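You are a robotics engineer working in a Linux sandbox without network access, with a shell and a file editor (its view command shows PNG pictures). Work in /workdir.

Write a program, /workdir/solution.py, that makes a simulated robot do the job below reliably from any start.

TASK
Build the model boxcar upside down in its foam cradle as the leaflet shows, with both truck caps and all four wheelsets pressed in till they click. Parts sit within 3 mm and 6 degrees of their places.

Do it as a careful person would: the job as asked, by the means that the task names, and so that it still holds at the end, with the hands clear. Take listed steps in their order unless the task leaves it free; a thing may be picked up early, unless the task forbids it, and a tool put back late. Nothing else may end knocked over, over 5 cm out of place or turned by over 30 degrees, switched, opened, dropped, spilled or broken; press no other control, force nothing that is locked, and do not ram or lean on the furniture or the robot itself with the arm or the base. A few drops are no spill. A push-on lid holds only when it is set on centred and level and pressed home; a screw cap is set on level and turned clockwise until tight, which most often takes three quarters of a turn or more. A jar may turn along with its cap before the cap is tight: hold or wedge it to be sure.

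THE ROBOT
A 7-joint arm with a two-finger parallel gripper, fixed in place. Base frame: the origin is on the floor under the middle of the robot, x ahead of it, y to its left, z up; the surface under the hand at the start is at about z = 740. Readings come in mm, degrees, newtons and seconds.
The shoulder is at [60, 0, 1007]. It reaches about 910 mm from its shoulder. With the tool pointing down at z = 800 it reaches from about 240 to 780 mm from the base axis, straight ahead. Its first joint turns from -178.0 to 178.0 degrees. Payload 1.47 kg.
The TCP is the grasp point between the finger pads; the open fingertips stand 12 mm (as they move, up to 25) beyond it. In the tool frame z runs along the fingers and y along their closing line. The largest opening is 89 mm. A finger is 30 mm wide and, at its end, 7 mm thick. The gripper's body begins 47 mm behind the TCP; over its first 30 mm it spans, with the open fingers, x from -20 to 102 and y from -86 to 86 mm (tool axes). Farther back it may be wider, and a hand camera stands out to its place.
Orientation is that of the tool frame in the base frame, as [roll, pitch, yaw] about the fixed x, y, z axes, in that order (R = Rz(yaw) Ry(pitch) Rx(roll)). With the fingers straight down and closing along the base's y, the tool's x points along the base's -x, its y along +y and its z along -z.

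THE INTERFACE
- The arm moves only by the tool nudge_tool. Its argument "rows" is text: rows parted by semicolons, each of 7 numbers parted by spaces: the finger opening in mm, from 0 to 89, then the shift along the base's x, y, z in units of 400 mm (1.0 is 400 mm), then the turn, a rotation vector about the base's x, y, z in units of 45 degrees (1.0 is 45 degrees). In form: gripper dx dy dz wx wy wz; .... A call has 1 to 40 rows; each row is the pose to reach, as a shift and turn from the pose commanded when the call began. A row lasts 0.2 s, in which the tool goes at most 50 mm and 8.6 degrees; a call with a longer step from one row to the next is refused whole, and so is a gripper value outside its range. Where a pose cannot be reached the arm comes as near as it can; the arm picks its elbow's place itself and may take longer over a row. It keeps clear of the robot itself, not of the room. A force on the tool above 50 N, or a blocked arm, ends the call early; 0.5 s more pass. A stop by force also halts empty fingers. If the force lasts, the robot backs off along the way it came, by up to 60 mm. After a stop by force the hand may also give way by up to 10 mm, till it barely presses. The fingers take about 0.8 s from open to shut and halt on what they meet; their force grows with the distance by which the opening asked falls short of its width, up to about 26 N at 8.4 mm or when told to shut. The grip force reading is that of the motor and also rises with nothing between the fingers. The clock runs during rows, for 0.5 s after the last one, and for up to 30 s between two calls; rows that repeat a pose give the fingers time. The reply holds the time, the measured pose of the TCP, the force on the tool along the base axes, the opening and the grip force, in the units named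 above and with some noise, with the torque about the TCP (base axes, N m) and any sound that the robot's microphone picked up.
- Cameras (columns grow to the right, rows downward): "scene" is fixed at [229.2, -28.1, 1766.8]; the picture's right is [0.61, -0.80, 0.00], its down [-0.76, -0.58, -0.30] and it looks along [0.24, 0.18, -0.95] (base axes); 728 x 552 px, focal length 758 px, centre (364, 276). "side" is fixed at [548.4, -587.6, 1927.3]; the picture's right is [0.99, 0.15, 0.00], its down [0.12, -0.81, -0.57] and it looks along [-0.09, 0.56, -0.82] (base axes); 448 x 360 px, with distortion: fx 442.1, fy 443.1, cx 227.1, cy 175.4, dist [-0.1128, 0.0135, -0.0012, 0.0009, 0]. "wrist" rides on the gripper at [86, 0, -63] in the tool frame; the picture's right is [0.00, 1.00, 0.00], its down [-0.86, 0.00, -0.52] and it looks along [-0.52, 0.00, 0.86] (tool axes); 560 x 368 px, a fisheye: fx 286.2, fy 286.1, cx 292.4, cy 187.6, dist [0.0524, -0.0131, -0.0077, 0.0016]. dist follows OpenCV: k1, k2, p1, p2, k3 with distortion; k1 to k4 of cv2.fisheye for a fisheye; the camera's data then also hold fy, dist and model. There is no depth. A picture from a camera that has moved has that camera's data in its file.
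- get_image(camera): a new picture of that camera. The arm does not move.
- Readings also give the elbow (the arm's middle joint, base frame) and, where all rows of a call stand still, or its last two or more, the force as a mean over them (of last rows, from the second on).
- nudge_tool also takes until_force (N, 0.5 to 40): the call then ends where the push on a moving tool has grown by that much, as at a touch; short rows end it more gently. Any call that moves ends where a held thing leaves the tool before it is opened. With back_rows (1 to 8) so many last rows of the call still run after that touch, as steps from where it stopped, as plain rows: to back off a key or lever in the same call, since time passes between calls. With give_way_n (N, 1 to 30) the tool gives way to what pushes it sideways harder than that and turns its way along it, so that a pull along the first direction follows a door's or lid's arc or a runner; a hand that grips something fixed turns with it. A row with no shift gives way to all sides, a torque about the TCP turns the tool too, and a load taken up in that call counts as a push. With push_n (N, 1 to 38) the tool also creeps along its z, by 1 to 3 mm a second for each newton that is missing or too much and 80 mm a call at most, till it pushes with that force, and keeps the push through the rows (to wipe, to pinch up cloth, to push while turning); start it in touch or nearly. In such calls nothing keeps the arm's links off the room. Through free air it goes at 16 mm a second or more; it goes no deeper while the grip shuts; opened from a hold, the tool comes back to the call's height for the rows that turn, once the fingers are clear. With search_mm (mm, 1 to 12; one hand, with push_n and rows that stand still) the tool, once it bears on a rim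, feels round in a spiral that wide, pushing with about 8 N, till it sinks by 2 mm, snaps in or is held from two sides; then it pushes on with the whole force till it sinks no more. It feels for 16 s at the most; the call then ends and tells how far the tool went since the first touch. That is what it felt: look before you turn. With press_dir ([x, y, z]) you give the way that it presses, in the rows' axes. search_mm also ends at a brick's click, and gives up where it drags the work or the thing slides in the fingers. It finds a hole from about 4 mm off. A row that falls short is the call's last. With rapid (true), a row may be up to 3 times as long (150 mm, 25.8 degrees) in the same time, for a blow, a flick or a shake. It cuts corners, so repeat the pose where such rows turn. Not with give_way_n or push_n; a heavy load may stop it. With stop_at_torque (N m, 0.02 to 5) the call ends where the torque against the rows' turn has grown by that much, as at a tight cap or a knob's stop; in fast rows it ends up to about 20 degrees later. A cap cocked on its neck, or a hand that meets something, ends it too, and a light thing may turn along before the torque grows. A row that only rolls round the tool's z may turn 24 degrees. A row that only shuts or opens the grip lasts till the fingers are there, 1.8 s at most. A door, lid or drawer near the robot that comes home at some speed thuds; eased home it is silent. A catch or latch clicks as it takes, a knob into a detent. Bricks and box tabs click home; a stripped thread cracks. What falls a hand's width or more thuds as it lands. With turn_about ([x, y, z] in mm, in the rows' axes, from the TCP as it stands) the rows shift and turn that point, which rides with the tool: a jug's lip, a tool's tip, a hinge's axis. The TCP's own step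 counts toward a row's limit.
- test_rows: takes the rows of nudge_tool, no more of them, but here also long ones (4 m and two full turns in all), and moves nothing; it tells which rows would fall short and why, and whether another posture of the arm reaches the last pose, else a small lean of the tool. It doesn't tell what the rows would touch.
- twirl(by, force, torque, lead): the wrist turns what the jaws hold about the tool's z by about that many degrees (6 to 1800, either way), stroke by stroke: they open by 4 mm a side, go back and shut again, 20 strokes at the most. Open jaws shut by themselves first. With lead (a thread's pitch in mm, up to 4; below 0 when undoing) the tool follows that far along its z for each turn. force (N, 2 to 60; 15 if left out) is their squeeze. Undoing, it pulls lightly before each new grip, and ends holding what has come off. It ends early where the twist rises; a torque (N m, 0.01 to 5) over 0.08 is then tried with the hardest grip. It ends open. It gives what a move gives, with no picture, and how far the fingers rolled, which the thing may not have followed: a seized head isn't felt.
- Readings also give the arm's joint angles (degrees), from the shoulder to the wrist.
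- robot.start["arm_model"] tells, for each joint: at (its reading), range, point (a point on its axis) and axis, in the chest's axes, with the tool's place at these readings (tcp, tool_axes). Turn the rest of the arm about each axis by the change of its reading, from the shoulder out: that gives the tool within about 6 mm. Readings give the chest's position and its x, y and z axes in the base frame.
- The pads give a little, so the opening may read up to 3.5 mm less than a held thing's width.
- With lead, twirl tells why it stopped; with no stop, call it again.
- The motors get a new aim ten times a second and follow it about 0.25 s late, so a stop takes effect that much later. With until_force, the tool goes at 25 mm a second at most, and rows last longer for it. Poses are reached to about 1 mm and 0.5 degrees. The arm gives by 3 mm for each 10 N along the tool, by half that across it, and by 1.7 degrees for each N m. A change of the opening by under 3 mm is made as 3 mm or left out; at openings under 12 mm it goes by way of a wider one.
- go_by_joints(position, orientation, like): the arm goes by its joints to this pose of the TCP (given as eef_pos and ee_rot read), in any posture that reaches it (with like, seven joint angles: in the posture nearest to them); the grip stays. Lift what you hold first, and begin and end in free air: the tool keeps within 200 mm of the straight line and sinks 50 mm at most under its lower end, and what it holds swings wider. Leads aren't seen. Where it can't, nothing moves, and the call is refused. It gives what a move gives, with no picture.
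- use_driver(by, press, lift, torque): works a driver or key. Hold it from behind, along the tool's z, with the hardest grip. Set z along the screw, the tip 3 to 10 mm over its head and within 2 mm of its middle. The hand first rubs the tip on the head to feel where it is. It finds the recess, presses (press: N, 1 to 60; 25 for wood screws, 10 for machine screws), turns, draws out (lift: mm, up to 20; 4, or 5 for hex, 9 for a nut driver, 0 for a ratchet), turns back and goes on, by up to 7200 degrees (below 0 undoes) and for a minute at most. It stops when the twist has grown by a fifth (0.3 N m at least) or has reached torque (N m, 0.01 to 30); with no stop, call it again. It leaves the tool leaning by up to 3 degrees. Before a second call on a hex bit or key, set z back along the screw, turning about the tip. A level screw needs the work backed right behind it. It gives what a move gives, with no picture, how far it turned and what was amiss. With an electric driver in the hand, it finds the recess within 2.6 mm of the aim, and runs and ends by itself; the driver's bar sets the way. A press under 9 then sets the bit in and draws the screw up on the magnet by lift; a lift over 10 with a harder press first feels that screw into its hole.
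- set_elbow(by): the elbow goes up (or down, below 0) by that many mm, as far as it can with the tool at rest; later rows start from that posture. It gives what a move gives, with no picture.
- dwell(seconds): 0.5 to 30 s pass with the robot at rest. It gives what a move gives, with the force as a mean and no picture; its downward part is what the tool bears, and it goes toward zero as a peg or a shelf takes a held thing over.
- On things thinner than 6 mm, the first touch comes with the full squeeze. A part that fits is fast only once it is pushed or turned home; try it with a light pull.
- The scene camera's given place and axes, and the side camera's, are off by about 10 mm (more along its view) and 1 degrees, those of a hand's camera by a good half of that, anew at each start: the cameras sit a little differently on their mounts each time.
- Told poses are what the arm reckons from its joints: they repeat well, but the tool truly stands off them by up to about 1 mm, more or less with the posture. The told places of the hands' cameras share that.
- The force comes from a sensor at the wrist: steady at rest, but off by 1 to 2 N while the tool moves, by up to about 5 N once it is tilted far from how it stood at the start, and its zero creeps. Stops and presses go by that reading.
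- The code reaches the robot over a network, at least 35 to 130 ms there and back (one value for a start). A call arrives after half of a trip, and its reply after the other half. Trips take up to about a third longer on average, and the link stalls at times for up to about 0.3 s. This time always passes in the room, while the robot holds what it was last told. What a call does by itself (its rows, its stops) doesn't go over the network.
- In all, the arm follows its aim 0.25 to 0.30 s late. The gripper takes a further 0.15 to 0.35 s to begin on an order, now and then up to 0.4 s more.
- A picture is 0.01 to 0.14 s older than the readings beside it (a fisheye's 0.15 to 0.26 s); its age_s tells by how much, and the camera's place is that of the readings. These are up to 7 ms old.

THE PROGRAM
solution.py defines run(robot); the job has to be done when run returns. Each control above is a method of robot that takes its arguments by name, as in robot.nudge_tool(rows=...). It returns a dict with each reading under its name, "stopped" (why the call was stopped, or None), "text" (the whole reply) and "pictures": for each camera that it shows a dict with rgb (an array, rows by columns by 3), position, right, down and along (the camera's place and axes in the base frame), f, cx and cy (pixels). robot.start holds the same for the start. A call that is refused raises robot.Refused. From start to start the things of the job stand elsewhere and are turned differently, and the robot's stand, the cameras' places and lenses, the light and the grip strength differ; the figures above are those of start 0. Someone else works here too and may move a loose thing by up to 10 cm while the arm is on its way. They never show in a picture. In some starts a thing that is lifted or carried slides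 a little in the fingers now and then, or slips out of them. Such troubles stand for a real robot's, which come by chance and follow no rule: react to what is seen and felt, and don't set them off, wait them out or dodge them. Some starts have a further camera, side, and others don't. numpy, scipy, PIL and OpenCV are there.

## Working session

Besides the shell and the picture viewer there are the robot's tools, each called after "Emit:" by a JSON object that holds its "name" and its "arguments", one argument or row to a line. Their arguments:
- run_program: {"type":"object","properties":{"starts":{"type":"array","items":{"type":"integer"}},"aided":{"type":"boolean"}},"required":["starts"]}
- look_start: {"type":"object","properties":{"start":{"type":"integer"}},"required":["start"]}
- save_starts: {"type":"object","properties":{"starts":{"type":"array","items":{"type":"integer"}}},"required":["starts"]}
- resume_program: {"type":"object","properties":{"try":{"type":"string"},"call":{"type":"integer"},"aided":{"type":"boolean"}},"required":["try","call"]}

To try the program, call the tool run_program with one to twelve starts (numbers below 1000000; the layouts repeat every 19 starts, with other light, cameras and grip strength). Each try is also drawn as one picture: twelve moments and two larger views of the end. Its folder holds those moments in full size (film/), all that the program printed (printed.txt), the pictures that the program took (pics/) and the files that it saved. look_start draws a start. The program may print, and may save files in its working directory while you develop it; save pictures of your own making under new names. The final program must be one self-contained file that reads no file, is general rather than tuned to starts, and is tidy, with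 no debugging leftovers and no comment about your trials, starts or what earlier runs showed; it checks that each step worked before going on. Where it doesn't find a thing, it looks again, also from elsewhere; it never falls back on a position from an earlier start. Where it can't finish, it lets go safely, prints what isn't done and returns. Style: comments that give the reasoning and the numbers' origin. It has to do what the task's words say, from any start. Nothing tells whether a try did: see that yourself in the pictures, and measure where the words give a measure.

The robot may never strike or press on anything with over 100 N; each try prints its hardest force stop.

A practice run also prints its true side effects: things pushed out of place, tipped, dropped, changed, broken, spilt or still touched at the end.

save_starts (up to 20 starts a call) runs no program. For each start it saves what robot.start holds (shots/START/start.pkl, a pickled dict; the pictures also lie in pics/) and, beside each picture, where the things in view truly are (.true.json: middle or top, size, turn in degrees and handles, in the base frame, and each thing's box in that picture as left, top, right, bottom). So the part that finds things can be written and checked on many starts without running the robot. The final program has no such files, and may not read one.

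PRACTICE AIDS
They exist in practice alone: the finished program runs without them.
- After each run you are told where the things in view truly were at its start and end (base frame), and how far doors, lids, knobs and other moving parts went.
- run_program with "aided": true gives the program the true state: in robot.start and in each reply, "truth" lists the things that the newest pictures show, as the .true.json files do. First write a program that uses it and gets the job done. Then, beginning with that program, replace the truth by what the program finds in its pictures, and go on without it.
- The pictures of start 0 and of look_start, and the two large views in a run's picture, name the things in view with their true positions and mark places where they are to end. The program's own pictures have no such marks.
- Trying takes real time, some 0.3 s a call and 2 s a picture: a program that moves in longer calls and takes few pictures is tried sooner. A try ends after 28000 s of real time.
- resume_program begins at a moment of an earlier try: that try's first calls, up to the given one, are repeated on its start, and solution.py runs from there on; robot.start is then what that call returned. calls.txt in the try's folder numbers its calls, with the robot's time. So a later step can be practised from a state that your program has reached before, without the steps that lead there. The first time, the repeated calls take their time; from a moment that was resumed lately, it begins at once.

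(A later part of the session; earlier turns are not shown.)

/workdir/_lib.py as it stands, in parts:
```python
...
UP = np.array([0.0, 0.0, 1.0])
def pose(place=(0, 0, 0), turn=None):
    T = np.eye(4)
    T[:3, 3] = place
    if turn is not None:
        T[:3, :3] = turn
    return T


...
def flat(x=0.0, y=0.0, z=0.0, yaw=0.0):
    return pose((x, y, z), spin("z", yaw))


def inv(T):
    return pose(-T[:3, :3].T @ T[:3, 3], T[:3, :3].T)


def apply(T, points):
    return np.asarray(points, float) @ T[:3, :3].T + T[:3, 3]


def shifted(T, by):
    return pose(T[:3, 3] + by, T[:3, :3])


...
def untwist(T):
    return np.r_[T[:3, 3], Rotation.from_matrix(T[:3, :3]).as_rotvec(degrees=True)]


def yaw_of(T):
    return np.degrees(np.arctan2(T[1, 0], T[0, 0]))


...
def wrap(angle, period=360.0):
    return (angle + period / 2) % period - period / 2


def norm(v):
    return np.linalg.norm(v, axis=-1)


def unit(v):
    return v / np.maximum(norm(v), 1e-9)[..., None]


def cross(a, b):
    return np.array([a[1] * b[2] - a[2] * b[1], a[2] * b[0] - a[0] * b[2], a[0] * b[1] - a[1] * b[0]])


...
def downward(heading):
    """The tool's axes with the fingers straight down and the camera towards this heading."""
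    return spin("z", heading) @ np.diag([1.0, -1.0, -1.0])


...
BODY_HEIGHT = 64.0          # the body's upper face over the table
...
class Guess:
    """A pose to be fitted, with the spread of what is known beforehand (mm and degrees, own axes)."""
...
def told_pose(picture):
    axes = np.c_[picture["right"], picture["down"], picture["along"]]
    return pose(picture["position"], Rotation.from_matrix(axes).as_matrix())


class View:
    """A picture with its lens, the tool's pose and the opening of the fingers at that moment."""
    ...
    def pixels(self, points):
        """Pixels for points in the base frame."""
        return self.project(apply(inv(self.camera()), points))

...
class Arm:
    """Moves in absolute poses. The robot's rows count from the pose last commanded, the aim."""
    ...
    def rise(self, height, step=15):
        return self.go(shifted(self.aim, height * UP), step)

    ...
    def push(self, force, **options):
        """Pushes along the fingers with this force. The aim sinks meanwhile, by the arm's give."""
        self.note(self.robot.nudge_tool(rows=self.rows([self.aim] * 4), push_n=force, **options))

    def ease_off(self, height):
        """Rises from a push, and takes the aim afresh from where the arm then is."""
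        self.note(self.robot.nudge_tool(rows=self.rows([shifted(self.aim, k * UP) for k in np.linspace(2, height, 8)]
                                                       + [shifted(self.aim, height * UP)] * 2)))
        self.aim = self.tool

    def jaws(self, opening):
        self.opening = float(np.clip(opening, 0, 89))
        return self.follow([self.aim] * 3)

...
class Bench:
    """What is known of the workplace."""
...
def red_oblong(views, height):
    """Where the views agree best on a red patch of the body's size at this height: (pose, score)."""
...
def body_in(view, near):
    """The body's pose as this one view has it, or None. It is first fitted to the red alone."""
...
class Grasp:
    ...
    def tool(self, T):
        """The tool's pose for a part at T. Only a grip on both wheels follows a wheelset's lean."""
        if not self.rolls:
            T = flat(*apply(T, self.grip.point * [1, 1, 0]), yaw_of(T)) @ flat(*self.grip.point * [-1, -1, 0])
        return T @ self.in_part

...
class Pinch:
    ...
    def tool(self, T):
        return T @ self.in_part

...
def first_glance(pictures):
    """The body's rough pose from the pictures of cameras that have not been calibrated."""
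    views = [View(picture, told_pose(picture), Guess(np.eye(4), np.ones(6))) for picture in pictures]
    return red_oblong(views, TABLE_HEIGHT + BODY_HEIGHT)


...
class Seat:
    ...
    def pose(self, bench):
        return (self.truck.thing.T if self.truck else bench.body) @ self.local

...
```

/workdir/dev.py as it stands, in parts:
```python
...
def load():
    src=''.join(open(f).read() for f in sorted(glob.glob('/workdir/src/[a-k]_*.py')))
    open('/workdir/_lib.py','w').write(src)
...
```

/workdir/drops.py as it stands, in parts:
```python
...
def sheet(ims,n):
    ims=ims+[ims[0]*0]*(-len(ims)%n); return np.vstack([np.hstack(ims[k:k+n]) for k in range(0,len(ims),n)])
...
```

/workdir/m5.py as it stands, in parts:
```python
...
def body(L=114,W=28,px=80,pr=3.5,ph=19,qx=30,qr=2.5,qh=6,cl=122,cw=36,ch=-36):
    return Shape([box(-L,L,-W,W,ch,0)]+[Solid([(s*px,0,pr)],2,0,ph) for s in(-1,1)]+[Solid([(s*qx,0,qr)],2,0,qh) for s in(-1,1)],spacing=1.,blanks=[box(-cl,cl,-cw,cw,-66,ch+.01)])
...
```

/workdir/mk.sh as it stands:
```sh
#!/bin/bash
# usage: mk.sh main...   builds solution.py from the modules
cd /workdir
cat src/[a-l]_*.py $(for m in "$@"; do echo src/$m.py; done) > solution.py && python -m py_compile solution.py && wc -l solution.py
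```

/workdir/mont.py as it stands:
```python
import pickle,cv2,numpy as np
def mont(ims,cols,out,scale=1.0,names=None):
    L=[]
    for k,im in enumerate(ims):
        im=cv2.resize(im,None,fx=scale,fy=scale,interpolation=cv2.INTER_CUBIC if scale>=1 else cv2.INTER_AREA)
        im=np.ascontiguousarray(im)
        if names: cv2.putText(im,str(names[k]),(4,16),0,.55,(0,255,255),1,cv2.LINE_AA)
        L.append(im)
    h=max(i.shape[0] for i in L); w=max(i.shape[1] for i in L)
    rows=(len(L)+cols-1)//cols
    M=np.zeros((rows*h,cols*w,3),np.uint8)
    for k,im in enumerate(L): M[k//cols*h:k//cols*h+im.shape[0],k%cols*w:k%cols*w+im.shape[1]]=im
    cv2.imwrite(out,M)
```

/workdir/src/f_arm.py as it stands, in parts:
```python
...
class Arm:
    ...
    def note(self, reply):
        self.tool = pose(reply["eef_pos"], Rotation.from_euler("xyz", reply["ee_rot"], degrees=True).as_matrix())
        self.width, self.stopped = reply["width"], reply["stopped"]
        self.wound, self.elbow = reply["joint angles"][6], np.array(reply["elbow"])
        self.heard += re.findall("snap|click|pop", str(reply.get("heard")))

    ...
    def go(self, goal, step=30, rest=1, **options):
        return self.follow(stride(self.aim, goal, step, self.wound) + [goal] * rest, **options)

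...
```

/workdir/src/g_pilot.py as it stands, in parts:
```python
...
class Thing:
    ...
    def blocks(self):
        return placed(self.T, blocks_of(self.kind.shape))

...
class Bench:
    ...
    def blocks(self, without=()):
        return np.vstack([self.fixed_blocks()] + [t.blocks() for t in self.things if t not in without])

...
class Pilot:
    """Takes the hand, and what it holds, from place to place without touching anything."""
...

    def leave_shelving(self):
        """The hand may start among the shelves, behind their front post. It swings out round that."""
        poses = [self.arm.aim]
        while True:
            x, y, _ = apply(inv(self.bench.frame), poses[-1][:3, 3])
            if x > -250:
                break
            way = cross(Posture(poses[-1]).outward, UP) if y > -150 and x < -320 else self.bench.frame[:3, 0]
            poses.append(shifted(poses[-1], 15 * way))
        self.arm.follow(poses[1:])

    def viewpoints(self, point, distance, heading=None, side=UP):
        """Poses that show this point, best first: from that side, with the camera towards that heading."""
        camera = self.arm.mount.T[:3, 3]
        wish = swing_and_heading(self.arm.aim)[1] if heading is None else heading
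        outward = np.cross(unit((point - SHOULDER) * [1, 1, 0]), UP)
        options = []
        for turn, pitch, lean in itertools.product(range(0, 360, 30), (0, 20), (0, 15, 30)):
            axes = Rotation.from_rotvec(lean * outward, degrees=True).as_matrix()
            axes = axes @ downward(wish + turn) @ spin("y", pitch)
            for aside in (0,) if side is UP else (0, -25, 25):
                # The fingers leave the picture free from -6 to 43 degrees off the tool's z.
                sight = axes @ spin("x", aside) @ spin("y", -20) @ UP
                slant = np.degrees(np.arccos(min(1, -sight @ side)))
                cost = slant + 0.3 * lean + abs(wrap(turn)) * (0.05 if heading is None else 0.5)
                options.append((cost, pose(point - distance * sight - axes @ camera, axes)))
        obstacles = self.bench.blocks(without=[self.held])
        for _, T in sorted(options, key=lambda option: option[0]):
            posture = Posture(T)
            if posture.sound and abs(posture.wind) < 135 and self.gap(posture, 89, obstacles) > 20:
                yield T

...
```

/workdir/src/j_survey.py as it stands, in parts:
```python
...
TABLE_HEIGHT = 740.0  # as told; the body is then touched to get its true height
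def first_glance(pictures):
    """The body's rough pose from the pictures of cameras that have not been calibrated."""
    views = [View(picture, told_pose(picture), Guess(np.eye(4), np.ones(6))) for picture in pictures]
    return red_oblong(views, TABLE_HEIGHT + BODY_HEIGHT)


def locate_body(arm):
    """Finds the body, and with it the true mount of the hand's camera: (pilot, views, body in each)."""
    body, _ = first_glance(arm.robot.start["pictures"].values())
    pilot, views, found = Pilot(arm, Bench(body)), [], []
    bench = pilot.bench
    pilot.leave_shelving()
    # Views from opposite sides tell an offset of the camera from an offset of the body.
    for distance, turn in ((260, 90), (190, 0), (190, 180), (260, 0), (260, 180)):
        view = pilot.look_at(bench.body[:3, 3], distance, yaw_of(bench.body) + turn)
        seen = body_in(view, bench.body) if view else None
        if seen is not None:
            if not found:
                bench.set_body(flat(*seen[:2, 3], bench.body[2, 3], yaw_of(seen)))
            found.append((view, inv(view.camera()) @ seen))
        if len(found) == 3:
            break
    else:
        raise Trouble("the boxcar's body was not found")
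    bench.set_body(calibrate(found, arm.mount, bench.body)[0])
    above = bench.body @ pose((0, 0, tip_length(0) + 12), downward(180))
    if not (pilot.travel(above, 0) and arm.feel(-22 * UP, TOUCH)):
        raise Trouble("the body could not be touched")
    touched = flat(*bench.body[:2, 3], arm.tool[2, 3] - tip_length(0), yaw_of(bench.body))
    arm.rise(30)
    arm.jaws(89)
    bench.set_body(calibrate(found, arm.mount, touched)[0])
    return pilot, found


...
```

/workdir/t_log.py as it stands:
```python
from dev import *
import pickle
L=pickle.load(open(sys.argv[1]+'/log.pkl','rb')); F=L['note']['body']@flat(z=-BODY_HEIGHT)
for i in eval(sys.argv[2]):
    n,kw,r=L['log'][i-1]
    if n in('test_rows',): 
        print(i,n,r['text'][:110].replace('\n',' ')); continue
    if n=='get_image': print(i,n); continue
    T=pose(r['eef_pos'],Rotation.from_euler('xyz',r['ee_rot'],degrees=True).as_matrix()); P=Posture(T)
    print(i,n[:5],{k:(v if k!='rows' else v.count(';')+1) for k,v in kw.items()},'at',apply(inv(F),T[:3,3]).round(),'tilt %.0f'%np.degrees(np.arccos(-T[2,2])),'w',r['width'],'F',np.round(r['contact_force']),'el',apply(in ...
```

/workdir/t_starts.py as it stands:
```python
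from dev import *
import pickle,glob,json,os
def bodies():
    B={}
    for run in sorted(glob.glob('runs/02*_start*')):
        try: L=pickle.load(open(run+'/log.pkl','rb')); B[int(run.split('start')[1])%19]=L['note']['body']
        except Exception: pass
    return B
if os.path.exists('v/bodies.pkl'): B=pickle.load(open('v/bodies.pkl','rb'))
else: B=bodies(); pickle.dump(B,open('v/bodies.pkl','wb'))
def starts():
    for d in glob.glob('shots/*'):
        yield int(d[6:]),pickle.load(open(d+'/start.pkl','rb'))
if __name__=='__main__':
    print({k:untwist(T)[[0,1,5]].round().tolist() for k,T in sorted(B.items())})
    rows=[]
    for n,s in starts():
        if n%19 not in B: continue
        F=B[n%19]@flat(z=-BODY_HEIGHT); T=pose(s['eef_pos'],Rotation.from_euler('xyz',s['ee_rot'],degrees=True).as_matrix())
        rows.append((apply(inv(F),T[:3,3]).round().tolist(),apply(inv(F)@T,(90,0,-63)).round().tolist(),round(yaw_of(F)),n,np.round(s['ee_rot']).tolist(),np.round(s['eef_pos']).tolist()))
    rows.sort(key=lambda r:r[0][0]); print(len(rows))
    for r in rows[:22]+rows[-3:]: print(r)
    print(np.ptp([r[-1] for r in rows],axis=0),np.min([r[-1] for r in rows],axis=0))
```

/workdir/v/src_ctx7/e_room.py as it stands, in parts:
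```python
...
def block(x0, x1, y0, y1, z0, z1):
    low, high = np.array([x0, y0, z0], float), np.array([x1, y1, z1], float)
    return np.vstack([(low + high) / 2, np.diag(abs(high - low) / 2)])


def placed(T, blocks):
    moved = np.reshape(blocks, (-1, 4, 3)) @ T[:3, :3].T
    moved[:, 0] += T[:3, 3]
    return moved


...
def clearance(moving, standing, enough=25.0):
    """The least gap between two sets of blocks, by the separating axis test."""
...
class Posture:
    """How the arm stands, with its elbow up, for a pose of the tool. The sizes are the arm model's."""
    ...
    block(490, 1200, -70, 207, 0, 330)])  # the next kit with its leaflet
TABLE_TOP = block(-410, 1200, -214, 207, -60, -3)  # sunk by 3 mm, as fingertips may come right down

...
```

View /workdir/v/a.png

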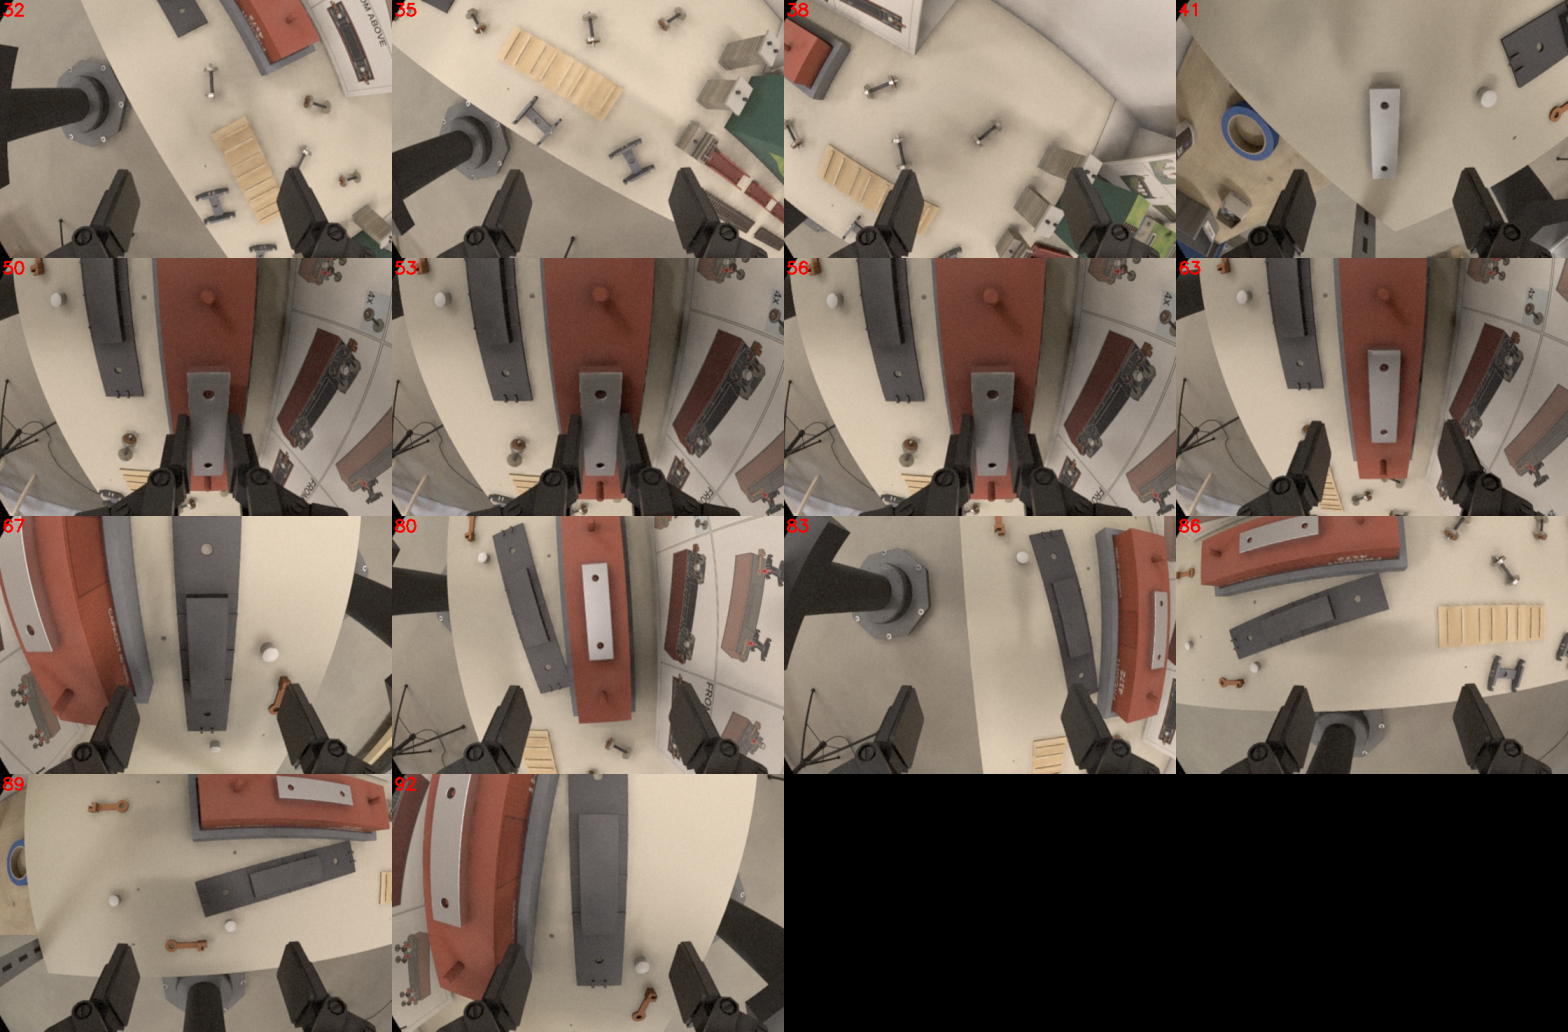

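```bash
cd /workdir && python t_starts.py; cat t_escape.py t_post.py; python t_log.py runs/024_start223 "range(1,12)"
```

```text
{0: [495.0, 198.0, -45.0], 1: [388.0, 375.0, -45.0], 2: [459.0, 233.0, -45.0], 3: [530.0, 303.0, -45.0], 4: [530.0, 234.0, -45.0], 5: [540.0, 90.0, -90.0], 6: [424.0, 269.0, -45.0], 7: [530.0, 163.0, -45.0], 8: [459.0, 233.0, -45.0], 9: [459.0, 303.0, -45.0], 10: [600.0, 375.0, -45.0], 11: [601.0, 234.0, -45.0], 12: [439.0, -210.0, -90.0], 13: [389.0, 376.0, -45.0], 14: [565.0, 199.0, -45.0], 15: [540.0, 90.0, -90.0], 16: [565.0, 198.0, -45.0], 17: [495.0, 198.0, -45.0], 18: [495.0, 340.0, -45.0]}
79
([-473.0, -26.0, 376.0], [-536.0, -89.0, 439.0], -45, 150, [-180.0, 0.0, -180.0], [142.0, 514.0, 1116.0])
([-411.0, -33.0, 376.0], [-475.0, -97.0, 439.0], -45, 109, [180.0, -0.0, 180.0], [251.0, 466.0, 1116.0])
([-369.0, -304.0, 294.0], [-432.0, -368.0, 357.0], -45, 113, [180.0, 0.0, -180.0], [19.0, 386.0, 1034.0])
([-338.0, -246.0, 287.0], [-402.0, -310.0, 350.0], -45, 156, [-180.0, 0.0, -180.0], [117.0, 299.0, 1026.0])
([-334.0, -209.0, 324.0], [-398.0, -273.0, 387.0], -45, 134, [-180.0, 0.0, 180.0], [4.0, 463.0, 1064.0])
([-334.0, -155.0, 278.0], [-398.0, -219.0, 341.0], -45, 111, [180.0, 0.0, 180.0], [219.0, 325.0, 1017.0])
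([-334.0, -270.0, 313.0], [-397.0, -333.0, 376.0], -45, 18, [-180.0, 0.0, 180.0], [68.0, 386.0, 1053.0])
([-333.0, -169.0, 299.0], [-397.0, -232.0, 362.0], -45, 137, [180.0, 0.0, -180.0], [176.0, 350.0, 1039.0])
([-332.0, -66.0, 361.0], [-396.0, -129.0, 424.0], -45, 118, [180.0, 0.0, 180.0], [249.0, 422.0, 1101.0])
([-332.0, -218.0, 345.0], [-395.0, -281.0, 408.0], -45, 135, [180.0, -0.0, 180.0], [70.0, 313.0, 1085.0])
([-331.0, -141.0, 301.0], [-395.0, -205.0, 364.0], -45, 127, [180.0, 0.0, 180.0], [55.0, 510.0, 1041.0])
([-327.0, -135.0, 294.0], [-390.0, -199.0, 357.0], -45, 154, [180.0, 0.0, -180.0], [132.0, 368.0, 1034.0])
([-319.0, -289.0, 280.0], [-319.0, -379.0, 343.0], -90, 110, [-180.0, 0.0, 180.0], [251.0, 409.0, 1020.0])
([-307.0, -27.0, 330.0], [-371.0, -91.0, 393.0], -45, 122, [180.0, 0.0, -180.0], [222.0, 431.0, 1070.0])
([-302.0, -75.0, 268.0], [-365.0, -139.0, 331.0], -45, 101, [180.0, 0.0, -180.0], [158.0, 430.0, 1008.0])
([-296.0, -190.0, 336.0], [-360.0, -254.0, 399.0], -45, 143, [180.0, 0.0, -180.0], [256.0, 450.0, 1076.0])
([-292.0, -51.0, 331.0], [-355.0, -115.0, 394.0], -45, 6, [-180.0, 0.0, 180.0], [182.0, 439.0, 1071.0])
([-288.0, -222.0, 291.0], [-352.0, -286.0, 354.0], -45, 117, [-180.0, 0.0, -180.0], [169.0, 350.0, 1031.0])
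([-287.0, -11.0, 325.0], [-350.0, -75.0, 388.0], -45, 131, [180.0, 0.0, 180.0], [284.0, 393.0, 1064.0])
([-285.0, -169.0, 358.0], [-285.0, -259.0, 421.0], -90, 148, [-180.0, 0.0, 180.0], [371.0, 375.0, 1098.0])
([-275.0, -160.0, 287.0], [-338.0, -224.0, 350.0], -45, 104, [-180.0, 0.0, -180.0], [151.0, 384.0, 1026.0])
([-252.0, 17.0, 338.0], [-316.0, -47.0, 401.0], -45, 0, [180.0, 0.0, 180.0], [329.0, 389.0, 1078.0])
([157.0, -124.0, 355.0], [93.0, -188.0, 419.0], -45, 153, [-180.0, -0.0, -180.0], [411.0, 176.0, 1095.0])
([161.0, -175.0, 355.0], [97.0, -238.0, 418.0], -45, 139, [-180.0, 0.0, -180.0], [415.0, 32.0, 1095.0])
([164.0, -292.0, 325.0], [100.0, -356.0, 388.0], -45, 3, [-180.0, 0.0, 180.0], [439.0, -19.0, 1065.0])
[528. 673. 108.] [   4. -159. 1008.]
import sys; sys.path.insert(0,'/workdir/v')
from cases import *
from ik import fk,step
ref=pickle.load(open('v/ref.pkl','rb'))
SS={int(s):pickle.load(open(f'shots/{s}/start.pkl','rb')) for s in os.listdir('shots')}; SS[64]=pickle.load(open('runs/015_start64/log.pkl','rb'))['start']
class A:
    def follow(self,P): self.P=P
for s,S in SS.items():
    true=Bench(ref[s%19][0]); true.leaflet=ref[s%19][1]; T=tool_of(S)
    if apply(inv(true.frame),T[:3,3])[0]>-325: continue
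    a=A(); a.aim=T; b=Bench(first_glance(S['pictures'].values())[0]); Pilot(a,b).leave_shelving()
    post=placed(true.frame,block(-445,-410,-210,-175,0,900))
    print(s,apply(inv(true.frame),T[:3,3]).round(),len(a.P),apply(inv(true.frame),a.P[-1][:3,3])[:2].round(),[round(clearance(Posture(P).blocks(89),post,99)) for P in [T]+a.P][:8],round(min(clearance(Posture(P).blocks(89),true.leaflet_blocks(),99) for P in a.P)))
from t_starts import *
L=pickle.load(open('runs/024_start223/log.pkl','rb')); s=L['start']; F=B[14]@flat(z=-BODY_HEIGHT)
p=s['pictures']['wrist']; v=View(p,told_pose(p),Guess(np.eye(4),np.ones(6)))
print('cam',apply(inv(F),v.camera()[:3,3]),'tcp',apply(inv(F),s['eef_pos']))
def back(v,uv,z):
    g=apply(F,grid_of(np.arange(-600,-300,1.),np.arange(-300,250,1.))+z*UP).reshape(-1,3)
    k=norm(v.pixels(g)-uv).argmin(); return apply(inv(F),g[k])
for z in (352,358): print(z,[back(v,uv,z) for uv in ((137,26),(223,112),(410,268),(160,0))])
S=dict(starts()); ims=[]
for n in (150,109,118,111,137,127):
    s=S[n]; F=B[n%19]@flat(z=-BODY_HEIGHT); p=s['pictures']['wrist']; v=View(p,told_pose(p),Guess(np.eye(4),np.ones(6)))
    im=p['rgb'][...,::-1].copy()
    for x,y in ((-412,-211),(-412,-176),(-447,-211),(-412,200)):
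        for z in np.arange(0,420,10):
            q=apply(F,(x,y,z))
            if unit(apply(inv(v.camera()),q))[2]>.2: cv2.circle(im,tuple(v.pixels(q[None])[0].round().astype(int)),1,(0,0,255),-1)
    cv2.putText(im,str(n),(3,22),0,.8,(0,255,255),2); ims.append(im[::1,::1])
from drops import sheet
cv2.imwrite('v/a.png',cv2.resize(sheet(ims,3),None,fx=.8,fy=.8,interpolation=cv2.INTER_AREA))Traceback (most recent call last):
  File "/workdir/t_log.py", line 3, in <module>
    L=pickle.load(open(sys.argv[1]+'/log.pkl','rb')); F=L['note']['body']@flat(z=-BODY_HEIGHT)
                                                        ~~~~~~~~~^^^^^^^^
KeyError: 'body'
```

```bash
cd /workdir && cat > t_leave.py <<'E'
from t_starts import *
L=pickle.load(open('runs/024_start223/log.pkl','rb')); s=L['start']; F=B[14]@flat(z=-BODY_HEIGHT)
print('223 tcp',apply(inv(F),s['eef_pos']))
for i,(n,kw,r) in enumerate(L['log'][:12],1):
    if 'eef_pos' in r: print(i,n,apply(inv(F),r['eef_pos']).round(),(np.array(r['contact_force'])@F[:3,:3]).round(),r['wrist_torque'],str(r['stopped'])[:60])
E=[]
import time; t=time.time()
for n,s in starts():
    T=first_glance(s['pictures'].values())[0]; b=Bench(T); e=untwist(inv(B[n%19])@b.body)
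    p=apply(inv(B[n%19])@b.body,(-425,-185,0))-(-425,-185,0)
    E.append(np.r_[e[[0,1,5]],p[:2]])
E=np.array(E); print(time.time()-t,len(E)); print(E.mean(0),E.std(0),abs(E).max(0))
E
python t_leave.py
```

```text
223 tcp [-383.89 -101.75  376.26]
1 nudge_tool [-359.  -91.  380.] [-2.  1.  1.] [-0.15, -0.06, -0.14] stopped in row 5: the force on the tool passed its limit at 
2 nudge_tool [-387. -103.  375.] [ 0.  0. -1.] [0.02, 0.06, -0.01] None
3 set_elbow [-387. -104.  376.] [ 0.  0. -0.] [-0.02, 0.02, 0.0] None
5 nudge_tool [-360. -107.  378.] [-1.  2. -1.] [-0.2, 0.14, 0.01] stopped in row 6: the force on the tool passed its limit at 
6 nudge_tool [-387. -102.  377.] [ 1.  3. -1.] [-0.13, 0.25, -0.07] None
7 set_elbow [-387. -102.  377.] [ 1.  3. -0.] [-0.11, 0.25, -0.08] None
9 nudge_tool [-348. -111.  364.] [-1.  1. -1.] [-0.14, 0.02, -0.02] stopped in row 8: the force on the tool passed its limit at 
10 nudge_tool [-353.  -96.  365.] [ -7.  20. -10.] [-1.42, -0.21, -1.6] None
22.59859299659729 79
[ 0.43 -5.18  0.11  1.24 -5.81] [ 9.83  8.28  2.63 12.44 20.21] [26.32 26.56  5.08 28.53 59.2 ]
```

```bash
cd /workdir && cat > t_leave.py <<'E'
from t_starts import *
E=[]
for n,s in starts():
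    T=first_glance(s['pictures'].values())[0]
    p=s['pictures']['scene']; v=View(p,told_pose(p),Guess(np.eye(4),np.ones(6)))
    S=body_in(v,T)
    if S is None: print(n,'none',end='; '); S=T
    T=flat(*T[:3,3],yaw_of(S))
    b=Bench(T); e=untwist(inv(B[n%19])@b.body)
    p=apply(inv(B[n%19])@b.body,(-425,-185,0))-(-425,-185,0)
    E.append(np.r_[e[[0,1,5]],p[:2]])
E=np.array(E); print(E.mean(0),E.std(0),abs(E).max(0)); print(np.sort(abs(E[:,2]))[-12:])
E
python t_leave.py
```

```text
102 none; 159 none; 13 none; 144 none; 130 none; 142 none; 120 none; 7 none; 146 none; 124 none; 107 none; 16 none; 4 none; [ 0.43 -5.18 -0.06  0.43 -4.69] [ 9.83  8.28  1.66 11.   14.62] [26.32 26.56  5.08 28.44 48.12]
[0.9  0.93 0.96 1.42 4.92 4.92 4.93 5.   5.   5.02 5.02 5.08]
```

```bash
cd /workdir && cat > t_leave.py <<'E'
from t_starts import *
from drops import sheet
S=dict(starts()); ims=[]
for n in (102,159,13,144,130,142,120,7,146,124,107,16):
    s=S[n]
    T=first_glance(s['pictures'].values())[0]
    p=s['pictures']['scene']; v=View(p,told_pose(p),Guess(np.eye(4),np.ones(6)))
    R,score=red_oblong([v],T[2,3])
    print(n,list(s['pictures']),round(score,2),untwist(inv(B[n%19])@Bench(T).body)[[0,1,5]],end=' ')
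    for c in s['pictures']:
        q=s['pictures'][c]; w=View(q,told_pose(q),Guess(np.eye(4),np.ones(6))); X=body_in(w,T)
        print(c,None if X is None else round(wrap(yaw_of(X)-yaw_of(B[n%19]),180),1),end=' ')
    print()
    u=v.pixels(B[n%19][None,:3,3])[0].astype(int)
    im=np.pad(p['rgb'][...,::-1],((120,120),(120,120),(0,0)))[u[1]:u[1]+240,u[0]:u[0]+240].copy(); cv2.putText(im,str(n),(3,22),0,.8,(0,255,255),2); ims.append(im)
cv2.imwrite('v/a.png',sheet(ims,6))
E
python t_leave.py
```

```text
102 ['scene', 'wrist', 'side'] 0.27 [-2.26 -6.69  4.92] scene None wrist -0.1 side -0.1 
159 ['scene', 'wrist', 'side'] 0.38 [ -2.26 -12.35   4.92] scene None wrist -0.1 side -0.3 
13 ['scene', 'wrist', 'side'] 0.34 [ 7.85 -9.08  5.  ] scene None wrist 0.4 side -0.6 
144 ['scene', 'wrist', 'side'] 0.36 [ -2.1  -10.15  -0.02] scene None wrist -0.3 side -0.1 
130 ['scene', 'wrist', 'side'] 0.55 [ 3.94 -5.15 -0.02] scene None wrist -0.0 side -0.3 
142 ['scene', 'wrist', 'side'] 0.52 [ 20.19 -18.49  -5.08] scene None wrist -0.2 side -0.2 
120 ['scene', 'wrist', 'side'] 0.3 [-1.99  1.75 -0.03] scene None wrist 0.5 side -0.3 
7 ['scene', 'wrist', 'side'] 0.25 [ -5.1  -20.83  -0.08] scene None wrist -0.2 side None 
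146 ['scene', 'wrist', 'side'] 0.36 [-0.63 -0.6  -5.  ] scene None wrist 0.1 side -0.1 
124 ['scene', 'wrist', 'side'] 0.31 [ 4.97 -5.61  4.93] scene None wrist 0.6 side 0.4 
107 ['scene', 'wrist', 'side'] 0.17 [ 6.02  4.68 -0.02] scene None wrist -0.3 side None 
16 ['scene', 'wrist', 'side'] 0.51 [ 3.94 -5.15 -5.02] scene None wrist 0.7 side -0.6 
```

View /workdir/v/a.png

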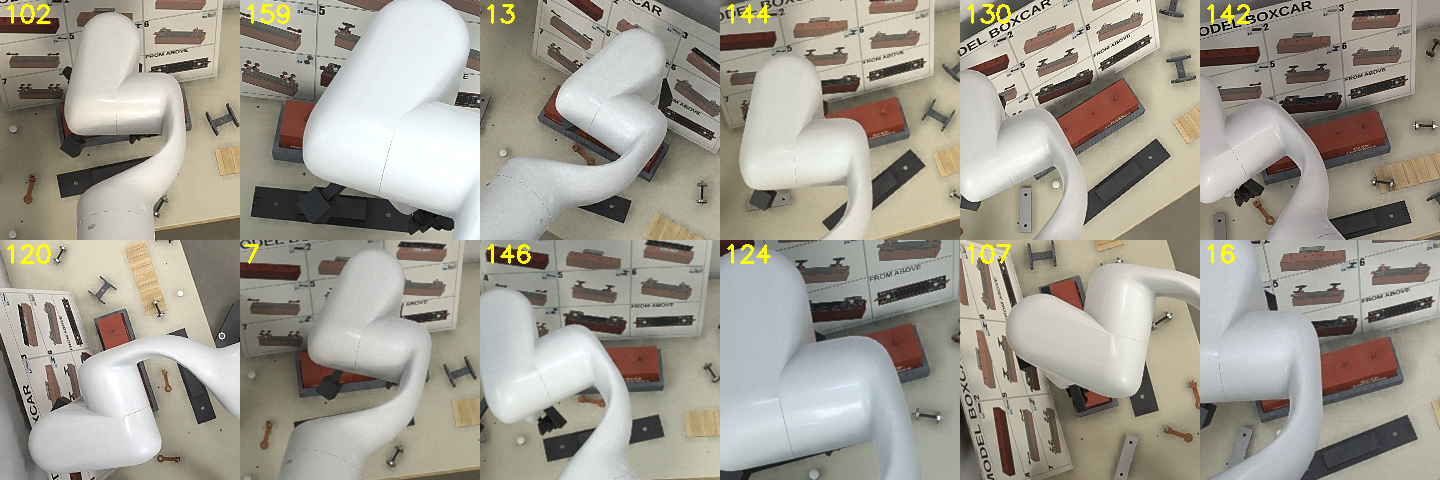

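```bash
cd /workdir && cp -r src v/src_ctx8 && python - <<'E'
import re
def sub(f,a,b):
    s=open(f).read(); assert s.count(a)==1,(f,a,s.count(a)); open(f,'w').write(s.replace(a,b))
sub('src/j_survey.py','''    return red_oblong(views, TABLE_HEIGHT + BODY_HEIGHT)
''','''    body, _ = red_oblong(views, TABLE_HEIGHT + BODY_HEIGHT)
    # Its edges give the heading to a degree, but the arm may hide them from one camera or another.
    fitted = (body_in(view, body) for view in views)
    return next((flat(*body[:3, 3], yaw_of(T)) for T in fitted if T is not None), body)
''')
sub('src/j_survey.py','body, _ = first_glance(','body = first_glance(')
s=open('src/g_pilot.py').read()
a=s.index('    def leave_shelving'); b=s.index('    def viewpoints')
s=s[:a]+'''    def leave_shelving(self):
        """The hand may start among the shelves, its camera tucked behind their post. It feels its way out."""
        arm, frame = self.arm, self.bench.frame
        for _ in range(16):
            x, y, _ = apply(inv(frame), arm.aim[:3, 3])
            if x > -250:
                return
            away = frame[:3, :3] @ (x - SHELF_POST[0], y - SHELF_POST[1], 0)
            if norm(away) < 160 and away @ arm.aim[:3, 0] < 0:  # the post is within the camera's reach
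                way = unit(unit(away) - arm.aim[:3, 0])
            elif y > -150 and x < -320:  # the arm swings round the post
                way = cross(Posture(arm.aim).outward, UP)
            else:
                way = frame[:3, 0]
            if arm.feel(30 * way, 5, 2):
                arm.go(shifted(arm.aim, 12 * unit(unit(arm.force * [1, 1, 0]) - 0.5 * way)), 4)

'''+s[b:]
open('src/g_pilot.py','w').write(s)
sub('src/e_room.py','TABLE_TOP = ','SHELF_POST = (-425.0, -185.0)  # the shelving\'s front post\nTABLE_TOP = ')
sub('src/f_arm.py','''self.wound, self.elbow = reply["joint angles"][6], np.array(reply["elbow"])''','''self.wound, self.elbow = reply["joint angles"][6], np.array(reply["elbow"])
        self.force = np.array(reply["contact_force"])''')
E
cat > t_leave.py <<'E'
from t_starts import *
Posture.HAND=np.array([block(-20,20,-54,54,-77,-47),block(-40,40,-57,57,-150,-77),block(0,101,-19,19,-96,-47),block(-48,48,-48,48,-300,-150)])
Posture.LINK=block(-42,42,-104,45,-330,44); Posture.WRIST=block(-46,66,-51,51,-46,51)
post=np.array([block(-417,-414,-200,-161,0,900),block(-454,-414,-200,-197,0,900),block(-454,-414,160,200,0,900)])
rng=np.random.default_rng(0)
class A:
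    def feel(self,shift,f,s):
        for t in range(10):
            self.aim=shifted(self.aim,shift/10); self.g.append(clearance(Posture(self.aim).blocks(89),self.obs,60))
        return False
res=[]
for k in range(1500):
    lay=rng.choice(list(B)); F=B[lay]@flat(z=-BODY_HEIGHT)
    x,y=rng.uniform(-490,-260),rng.uniform(-320,20); p=apply(F,(x,y,376 if x<-340 and y>-260 else 300))
    if not 300<norm(p[:2])<560 or p[0]<-20: continue
    a=A(); a.aim=pose(p,downward(180)); a.obs=placed(F,post); a.g=[clearance(Posture(a.aim).blocks(89),a.obs,60)]
    if a.g[0]<0: continue
    Pilot(a,Bench(B[lay]@flat(*rng.normal(size=2)*10,0,rng.normal()*.5))).leave_shelving()
    res.append((min(a.g),a.g[0],x,y,round(yaw_of(F)),len(a.g)//10,*apply(inv(F),a.aim[:3,3])[:2]))
res=np.array(sorted(res)); print(len(res),(res[:,0]<0).sum()); print(res[:14].round()); print(res[:,5].max(),res[:,6].min(),res[:,7].max(),res[:,7].min())
E
python t_leave.py
```

```text
512 10
[[ -29.    2. -485. -240.  -45.    9. -216. -232.]
 [ -25.    5. -485. -244.  -45.    8. -246. -228.]
 [ -25.    1. -477. -246.  -45.    8. -238. -240.]
 [ -25.    4. -481. -247.  -45.    9. -212. -237.]
 [ -18.   14. -487. -254.  -45.    9. -218. -243.]
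 [ -17.   17. -490. -256.  -45.    9. -221. -243.]
 [ -16.    8. -478. -255.  -45.    8. -239. -247.]
 [  -7.    9. -471. -264.  -45.    7. -261. -266.]
 [  -2.    1. -446. -269.  -45.    6. -266. -269.]
 [  -2.    2. -444. -270.  -45.    7. -234. -265.]
 [   0.    0. -329. -129.  -45.    4. -224.  -90.]
 [   0.    0. -456.  -16.  -45.    8. -234.   60.]
 [   1.    1. -383.  -99.  -45.    5. -261.  -34.]
 [   1.    1. -437.  -30.  -45.    7. -243.   35.]]
9.0 -280.7145087493579 93.57477039568829 -318.4609940302269
```

```bash
cd /workdir && cat > t_cap.py <<'E'
from dev import *
import pickle,glob
for run in sorted(glob.glob('runs/024_start*')):
    L=pickle.load(open(run+'/log.pkl','rb'))
    if 'body' not in L['note']: continue
    F=L['note']['body']@flat(z=-BODY_HEIGHT)
    for line in open(run+'/dev.txt'):
        if ' sunk truck cap' in line:
            c=int(line.split()[0]); out=[]
            for k in (c-1,c,c+1,c+2):
                n,kw,r=L['log'][k-1]
                if 'eef_pos' in r: out.append('%s z%.1f F%s w%.1f %s'%(k,apply(inv(F),r['eef_pos'])[2],np.round(np.array(r['contact_force'])@F[:3,:3],1).tolist(),r['width'],r.get('heard') or ''))
            print(run[14:],line.split()[6],line.split()[-1],' | '.join(out))
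E
python t_cap.py; grep -n "press\|final\|square" runs/024_start217/dev.txt | cut -c1-170
```

```text
216 left -0.04 270 z105.7 F[-0.2, 0.2, 1.1] w14.1  | 271 z105.8 F[-0.1, 0.0, 0.1] w21.5  | 272 z130.3 F[-0.1, 0.1, 0.1] w21.5 
216 right -0.31 304 z105.7 F[-0.4, 0.1, 0.9] w14.1  | 305 z105.7 F[-0.2, 0.2, 0.3] w21.8  | 306 z130.7 F[0.0, 0.3, 0.1] w21.8 
217 left -0.24 285 z105.5 F[0.7, 0.6, 1.3] w14.1  | 286 z105.5 F[0.6, 1.0, 0.6] w21.6 snap | 287 z130.7 F[0.5, 0.6, 0.4] w21.6 
217 right -0.01 315 z106.1 F[0.6, 0.7, 1.4] w14.1  | 316 z106.1 F[0.2, 0.8, 0.7] w22.1  | 317 z131.0 F[0.8, 0.8, 0.6] w22.1 
218 left 0.15 275 z105.7 F[-1.1, 0.7, -0.2] w14.0  | 276 z105.7 F[-1.3, 0.6, -0.4] w22.1  | 277 z130.4 F[-0.6, 0.1, -0.4] w22.1 
218 right -0.35 319 z105.3 F[-0.6, 0.4, 0.1] w14.0  | 320 z105.3 F[-0.7, 0.4, -0.5] w21.6  | 321 z130.4 F[-0.9, 0.6, -0.3] w21.6 
219 left 0.13 345 z105.5 F[0.6, 0.2, 0.6] w13.7  | 346 z105.6 F[0.6, 0.2, -0.0] w22.0 snap | 347 z130.9 F[0.8, 0.3, -0.1] w22.0 
219 right 0.26 377 z105.6 F[0.5, 0.2, 0.8] w14.1  | 378 z105.5 F[0.6, 0.4, 0.2] w22.0  | 379 z130.1 F[0.6, 0.6, 0.1] w22.0 
220 left -0.25 259 z105.4 F[0.9, 0.4, 0.8] w14.1  | 260 z104.9 F[0.8, 0.6, -0.4] w22.1  | 261 z130.1 F[0.8, 0.4, -0.4] w22.1 
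220 right -0.51 292 z104.9 F[0.8, 0.1, 0.5] w14.1  | 293 z104.9 F[1.1, 0.3, -0.1] w22.1  | 294 z129.9 F[1.2, 0.5, -0.2] w22.1 
221 left 0.72 406 z105.9 F[0.4, -0.2, 1.3] w14.1  | 407 z105.9 F[0.3, -0.3, 0.5] w21.8  | 408 z130.7 F[0.3, -0.3, 0.2] w21.8 
221 right 5.38 438 z110.6 F[-0.4, -0.3, 1.2] w14.1  | 439 z117.1 F[0.2, -0.2, 0.2] w14.1  | 440 z117.0 F[0.2, -0.2, 0.1] w14.1 
221 right 5.14 451 z113.8 F[0.2, -0.2, 0.4] w14.1  | 452 z110.4 F[-0.4, -0.1, 1.5] w14.1  | 453 z104.4 F[-0.3, 0.3, 0.8] w14.1  | 454 z104.6 F[0.9, -2.3, 0.8] w21.1 
222 left 0.13 277 z105.9 F[0.2, -0.4, 0.9] w14.1  | 278 z105.9 F[0.6, -0.0, 0.1] w21.6  | 279 z130.8 F[0.4, -0.2, -0.1] w21.6 
222 right 0.44 327 z105.9 F[0.9, -0.5, 0.7] w14.1  | 328 z105.9 F[0.6, -0.5, 0.5] w21.9  | 329 z130.7 F[0.4, -0.8, 0.5] w21.9 
224 left 3.05 241 z104.2 F[-0.9, 0.8, 1.1] w13.5  | 242 z113.1 F[0.6, 0.1, 0.4] w13.5  | 243 z113.1 F[0.4, 0.2, 0.4] w13.5 
224 left 2.66 248 z104.0 F[-0.8, 0.6, 1.3] w13.5  | 249 z104.0 F[4.5, -1.6, 9.5] w13.5  | 250 z107.8 F[1.7, 1.0, 1.0] w13.5 
224 left 3.05 259 z104.2 F[-0.7, 0.6, 0.7] w13.5  | 260 z104.3 F[0.9, -3.0, 8.3] w13.5  | 261 z109.1 F[0.3, 0.2, 0.1] w13.5 
224 left 7.26 267 z108.4 F[0.3, 0.0, 1.3] w13.5  | 268 z104.3 F[0.3, -1.7, 7.2] w13.5  | 269 z109.1 F[0.4, 0.3, 0.2] w13.5 
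224 left -0.33 302 z105.3 F[0.6, 0.2, 1.5] w13.5  | 303 z105.3 F[0.4, 0.3, 0.2] w21.6  | 304 z130.5 F[0.4, 0.0, -0.2] w21.6 
224 right -1.2 353 z114.1 F[0.6, -0.1, 0.3] w14.0  | 354 z104.2 F[-0.5, -0.1, 0.6] w14.0  | 355 z104.2 F[0.8, 0.0, 0.5] w22.4  | 356 z129.2 F[0.8, 0.1, 0.1] w22.4 
225 left -0.26 236 z105.4 F[-0.4, -0.1, 0.7] w14.1  | 237 z105.4 F[-0.2, 0.1, 0.1] w22.1  | 238 z130.3 F[-0.2, 0.1, -0.2] w22.1 
225 right -0.17 273 z105.6 F[-0.7, -0.1, 0.8] w14.1  | 274 z105.7 F[-0.6, 0.3, 0.2] w21.6  | 275 z130.8 F[-0.5, 0.1, -0.1] w21.6 
226 left -0.12 245 z105.5 F[-0.4, -0.6, 0.4] w13.7  | 246 z105.5 F[-0.2, -0.4, 0.0] w22.1  | 247 z130.5 F[-0.4, -0.1, -0.5] w22.1 
226 right -0.11 274 z105.4 F[-0.3, -0.6, 0.3] w13.7  | 275 z105.4 F[0.1, -0.3, -0.4] w22.1  | 276 z130.7 F[-0.1, -0.1, -0.5] w22.1 
227 left 0.03 265 z105.9 F[0.1, 0.2, -0.2] w13.6  | 266 z105.9 F[-0.0, 0.4, -0.8] w21.6  | 267 z130.4 F[-0.4, 0.5, -0.7] w21.6 
227 right 0.24 296 z106.2 F[0.2, -0.2, 0.0] w14.0  | 297 z106.2 F[0.2, -0.1, -0.5] w22.0  | 298 z131.2 F[-0.0, 0.3, -1.1] w22.0 
94:296 press truck cap at the left end 1.7 8.0 ['snap'] 1.6
104:328 press truck cap at the right end 1.8 11.0 ['snap'] 0.6
114:362 press wheelset at the left end -1.7 15.5 ['snap'] -3.7
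```

```bash
cd /workdir && ls runs | tail -5; cat runs/025*/printed.txt | head -20; cat runs/026*/printed.txt | head -20; tail -32 solution.py; python t_log.py runs/024_start217 "range(280,298)" | cut -c1-230
```

```text
024_start225
024_start226
024_start227
025_start217
026_start217
Traceback (most recent call last):
  File "solution.py", line 2365, in run
    arm = Arm(robot); arm.aim = arm.tool; arm.opening = 0
  File "solution.py", line 762, in __init__
    self.told_mount = inv(self.tool) @ told_pose(robot.start["pictures"]["wrist"])
                                                 ~~~~~~~~~~~~~~~~~~~~~~~^^^^^^^^^
KeyError: 'wrist'
8 [402.3, 290.1, 852.8] [-1.6, -2.0, 8.1] None
9.5 [402.4, 290.1, 852.8] [-1.9, -1.1, 8.1] None
11 [402.6, 290.3, 852.7] [-2.6, -1.6, 10.1] None
12.5 [402.7, 290.4, 852.7] [-1.6, -2.4, 11.7] None
14 [402.8, 290.5, 852.7] [-2.3, -2.9, 13.2] None
16 [402.8, 290.5, 852.7] [-4.1, -4.4, 17.6] None
18 [402.9, 290.6, 852.7] [-4.0, -4.3, 17.5] None
21 [402.9, 290.6, 852.7] [-4.9, -5.2, 19.8] None
24 [403.0, 290.7, 852.6] [-6.4, -6.5, 23.8] None
touch 852.9
        """Turns a truck back in line with the body, with the jaws on its side frames."""
        arm, bench = self.arm, self.bench
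        for _ in range(4):
            if not self.pilot.travel(self.over(seat.pose(bench), seat.side, 65), 70):
                break
            self.fit_scene(arm.look(), seat.side, [])
            dbg('final', self.dev)
            if abs(seat.swivel(bench)) < 2:
                return
            # The pads do the last 12 degrees as they close, and the wrist the rest.
            goal = self.over(seat.pose(bench), seat.side, 7 + tip_length(48))
            turn = seat.swivel(bench) - np.clip(seat.swivel(bench), -12, 12)
            start = pose(goal[:3, 3], spin("z", turn) @ goal[:3, :3])
            if self.pilot.travel(shifted(start, 22 * UP)):
                arm.feel(-22 * UP, TOUCH, 2)
                if (arm.tool - goal)[2, 3] < 4:
                    arm.jaws(44)
                    arm.go(pose(arm.aim[:3, 3], goal[:3, :3]), rest=2)
                    dbg('square', turn, arm.width)
                    arm.jaws(70)
                arm.rise(30, 8)
        if abs(seat.swivel(bench)) > 5:
            raise Trouble(f"the {seat} stands askew")


def run(robot):
    robot.start['pictures'] = robot.get_image(camera='wrist')['pictures']; arm = Arm(robot); arm.opening = 0
    for f in (8, 9.5, 11, 12.5, 14, 16, 18, 21, 24):
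        r = robot.nudge_tool(rows=arm.rows([arm.aim] * 4), push_n=f)
        print(f, r['eef_pos'], r['contact_force'], r.get('heard'))
    arm.note(r); arm.ease_off(20)
    arm.feel(-24 * UP, 2.0); print('touch', arm.tool[2, 3]); arm.rise(40)
280 nudge {'rows': 2} at [-80.  -1. 126.] tilt 0 w 14.1 F [ 1. -0.  0.] el [-120. -374.  556.] J [65, 4, -25, 130, 2, 46, -96]  
281 get_image
282 nudge {'rows': 4} at [-80.   0. 114.] tilt 0 w 14.1 F [1. 0. 0.] el [-123. -367.  554.] J [64, 6, -24, 131, 3, 44, -97]  
283 nudge {'rows': 2} at [-80.   0. 114.] tilt 0 w 14.1 F [1. 0. 0.] el [-123. -367.  554.] J [64, 6, -24, 131, 3, 44, -97]  
284 get_image
285 nudge {'rows': 13, 'until_force': 4} at [-79.   1. 105.] tilt 0 w 14.1 F [ 1. -0.  1.] el [-125. -362.  552.] J [64, 7, -24, 131, 4, 43, -98] stopped in row 13: the force on the tool changed by as much as was asked; the comman
286 nudge {'rows': 3} at [-79.   1. 105.] tilt 0 w 21.6 F [1. 0. 1.] el [-125. -362.  552.] J [64, 7, -24, 131, 4, 43, -98]  snap
287 nudge {'rows': 6} at [-80.   1. 131.] tilt 0 w 21.6 F [1. 0. 0.] el [-119. -376.  556.] J [64, 4, -24, 130, 2, 47, -96]  
288 test_rows every row is in reach
289 nudge {'rows': 3} at [-80.  -0. 141.] tilt 0 w 21.6 F [1. 0. 0.] el [-118. -382.  558.] J [64, 3, -24, 129, 1, 48, -96]  
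290 nudge {'rows': 3} at [-80.  -0. 141.] tilt 0 w 69.9 F [1. 0. 0.] el [-118. -382.  558.] J [64, 3, -24, 129, 1, 48, -96]  
291 get_image
292 test_rows every row is in reach
293 nudge {'rows': 3} at [-80.  -0. 141.] tilt 0 w 0.0 F [1. 0. 0.] el [-118. -382.  558.] J [64, 3, -24, 129, 1, 48, -96]  
294 nudge {'rows': 3} at [-80.  -1. 125.] tilt 0 w 0.0 F [1. 0. 0.] el [-120. -374.  556.] J [64, 4, -24, 130, 2, 46, -96]  
295 nudge {'rows': 18, 'until_force': 2.0} at [-80.  -0. 113.] tilt 0 w 0.0 F [ 0. -0.  1.] el [-123. -367.  554.] J [63, 6, -23, 131, 3, 44, -97] stopped in row 15: the force on the tool changed by as much as was asked; the comma
296 nudge {'rows': 4, 'push_n': np.float64(8.0)} at [-80.   0. 113.] tilt 0 w 0.0 F [-2. -2.  8.] el [-123. -367.  554.] J [63, 6, -23, 131, 3, 44, -97]  
297 nudge {'rows': 10} at [-80.   0. 140.] tilt 0 w 0.0 F [1. 0. 0.] el [-118. -382.  558.] J [63, 3, -23, 129, 1, 48, -96]  
```

```bash
cd /workdir && cat > src/y9.py <<'E'


def run(robot):
    robot.start['pictures'] = robot.get_image(camera='wrist')['pictures']; arm = Arm(robot); arm.opening = 0
    z = arm.tool[2, 3]
    arm.feel(-12.5 * UP, 2.0, 0.7); print('feel', round(arm.tool[2, 3] - z, 1), arm.force, arm.heard)
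    arm.jaws(22); print('open', arm.heard)
    arm.rise(25, 6); arm.jaws(0)
    arm.feel(-26 * UP, 2.0); print('touch', round(arm.tool[2, 3] - z, 1), arm.heard)
    for f in (5, 6.5, 8, 9.5, 11, 12.5, 14):
        arm.push(f); print(f, round(arm.tool[2, 3] - z, 1), arm.force, arm.heard)
        if arm.heard: break
    arm.ease_off(20)
    arm.feel(-24 * UP, 2.0); print('touch', round(arm.tool[2, 3] - z, 1)); arm.rise(40)
E
./mk.sh y9
```

```text
2418 solution.py
```

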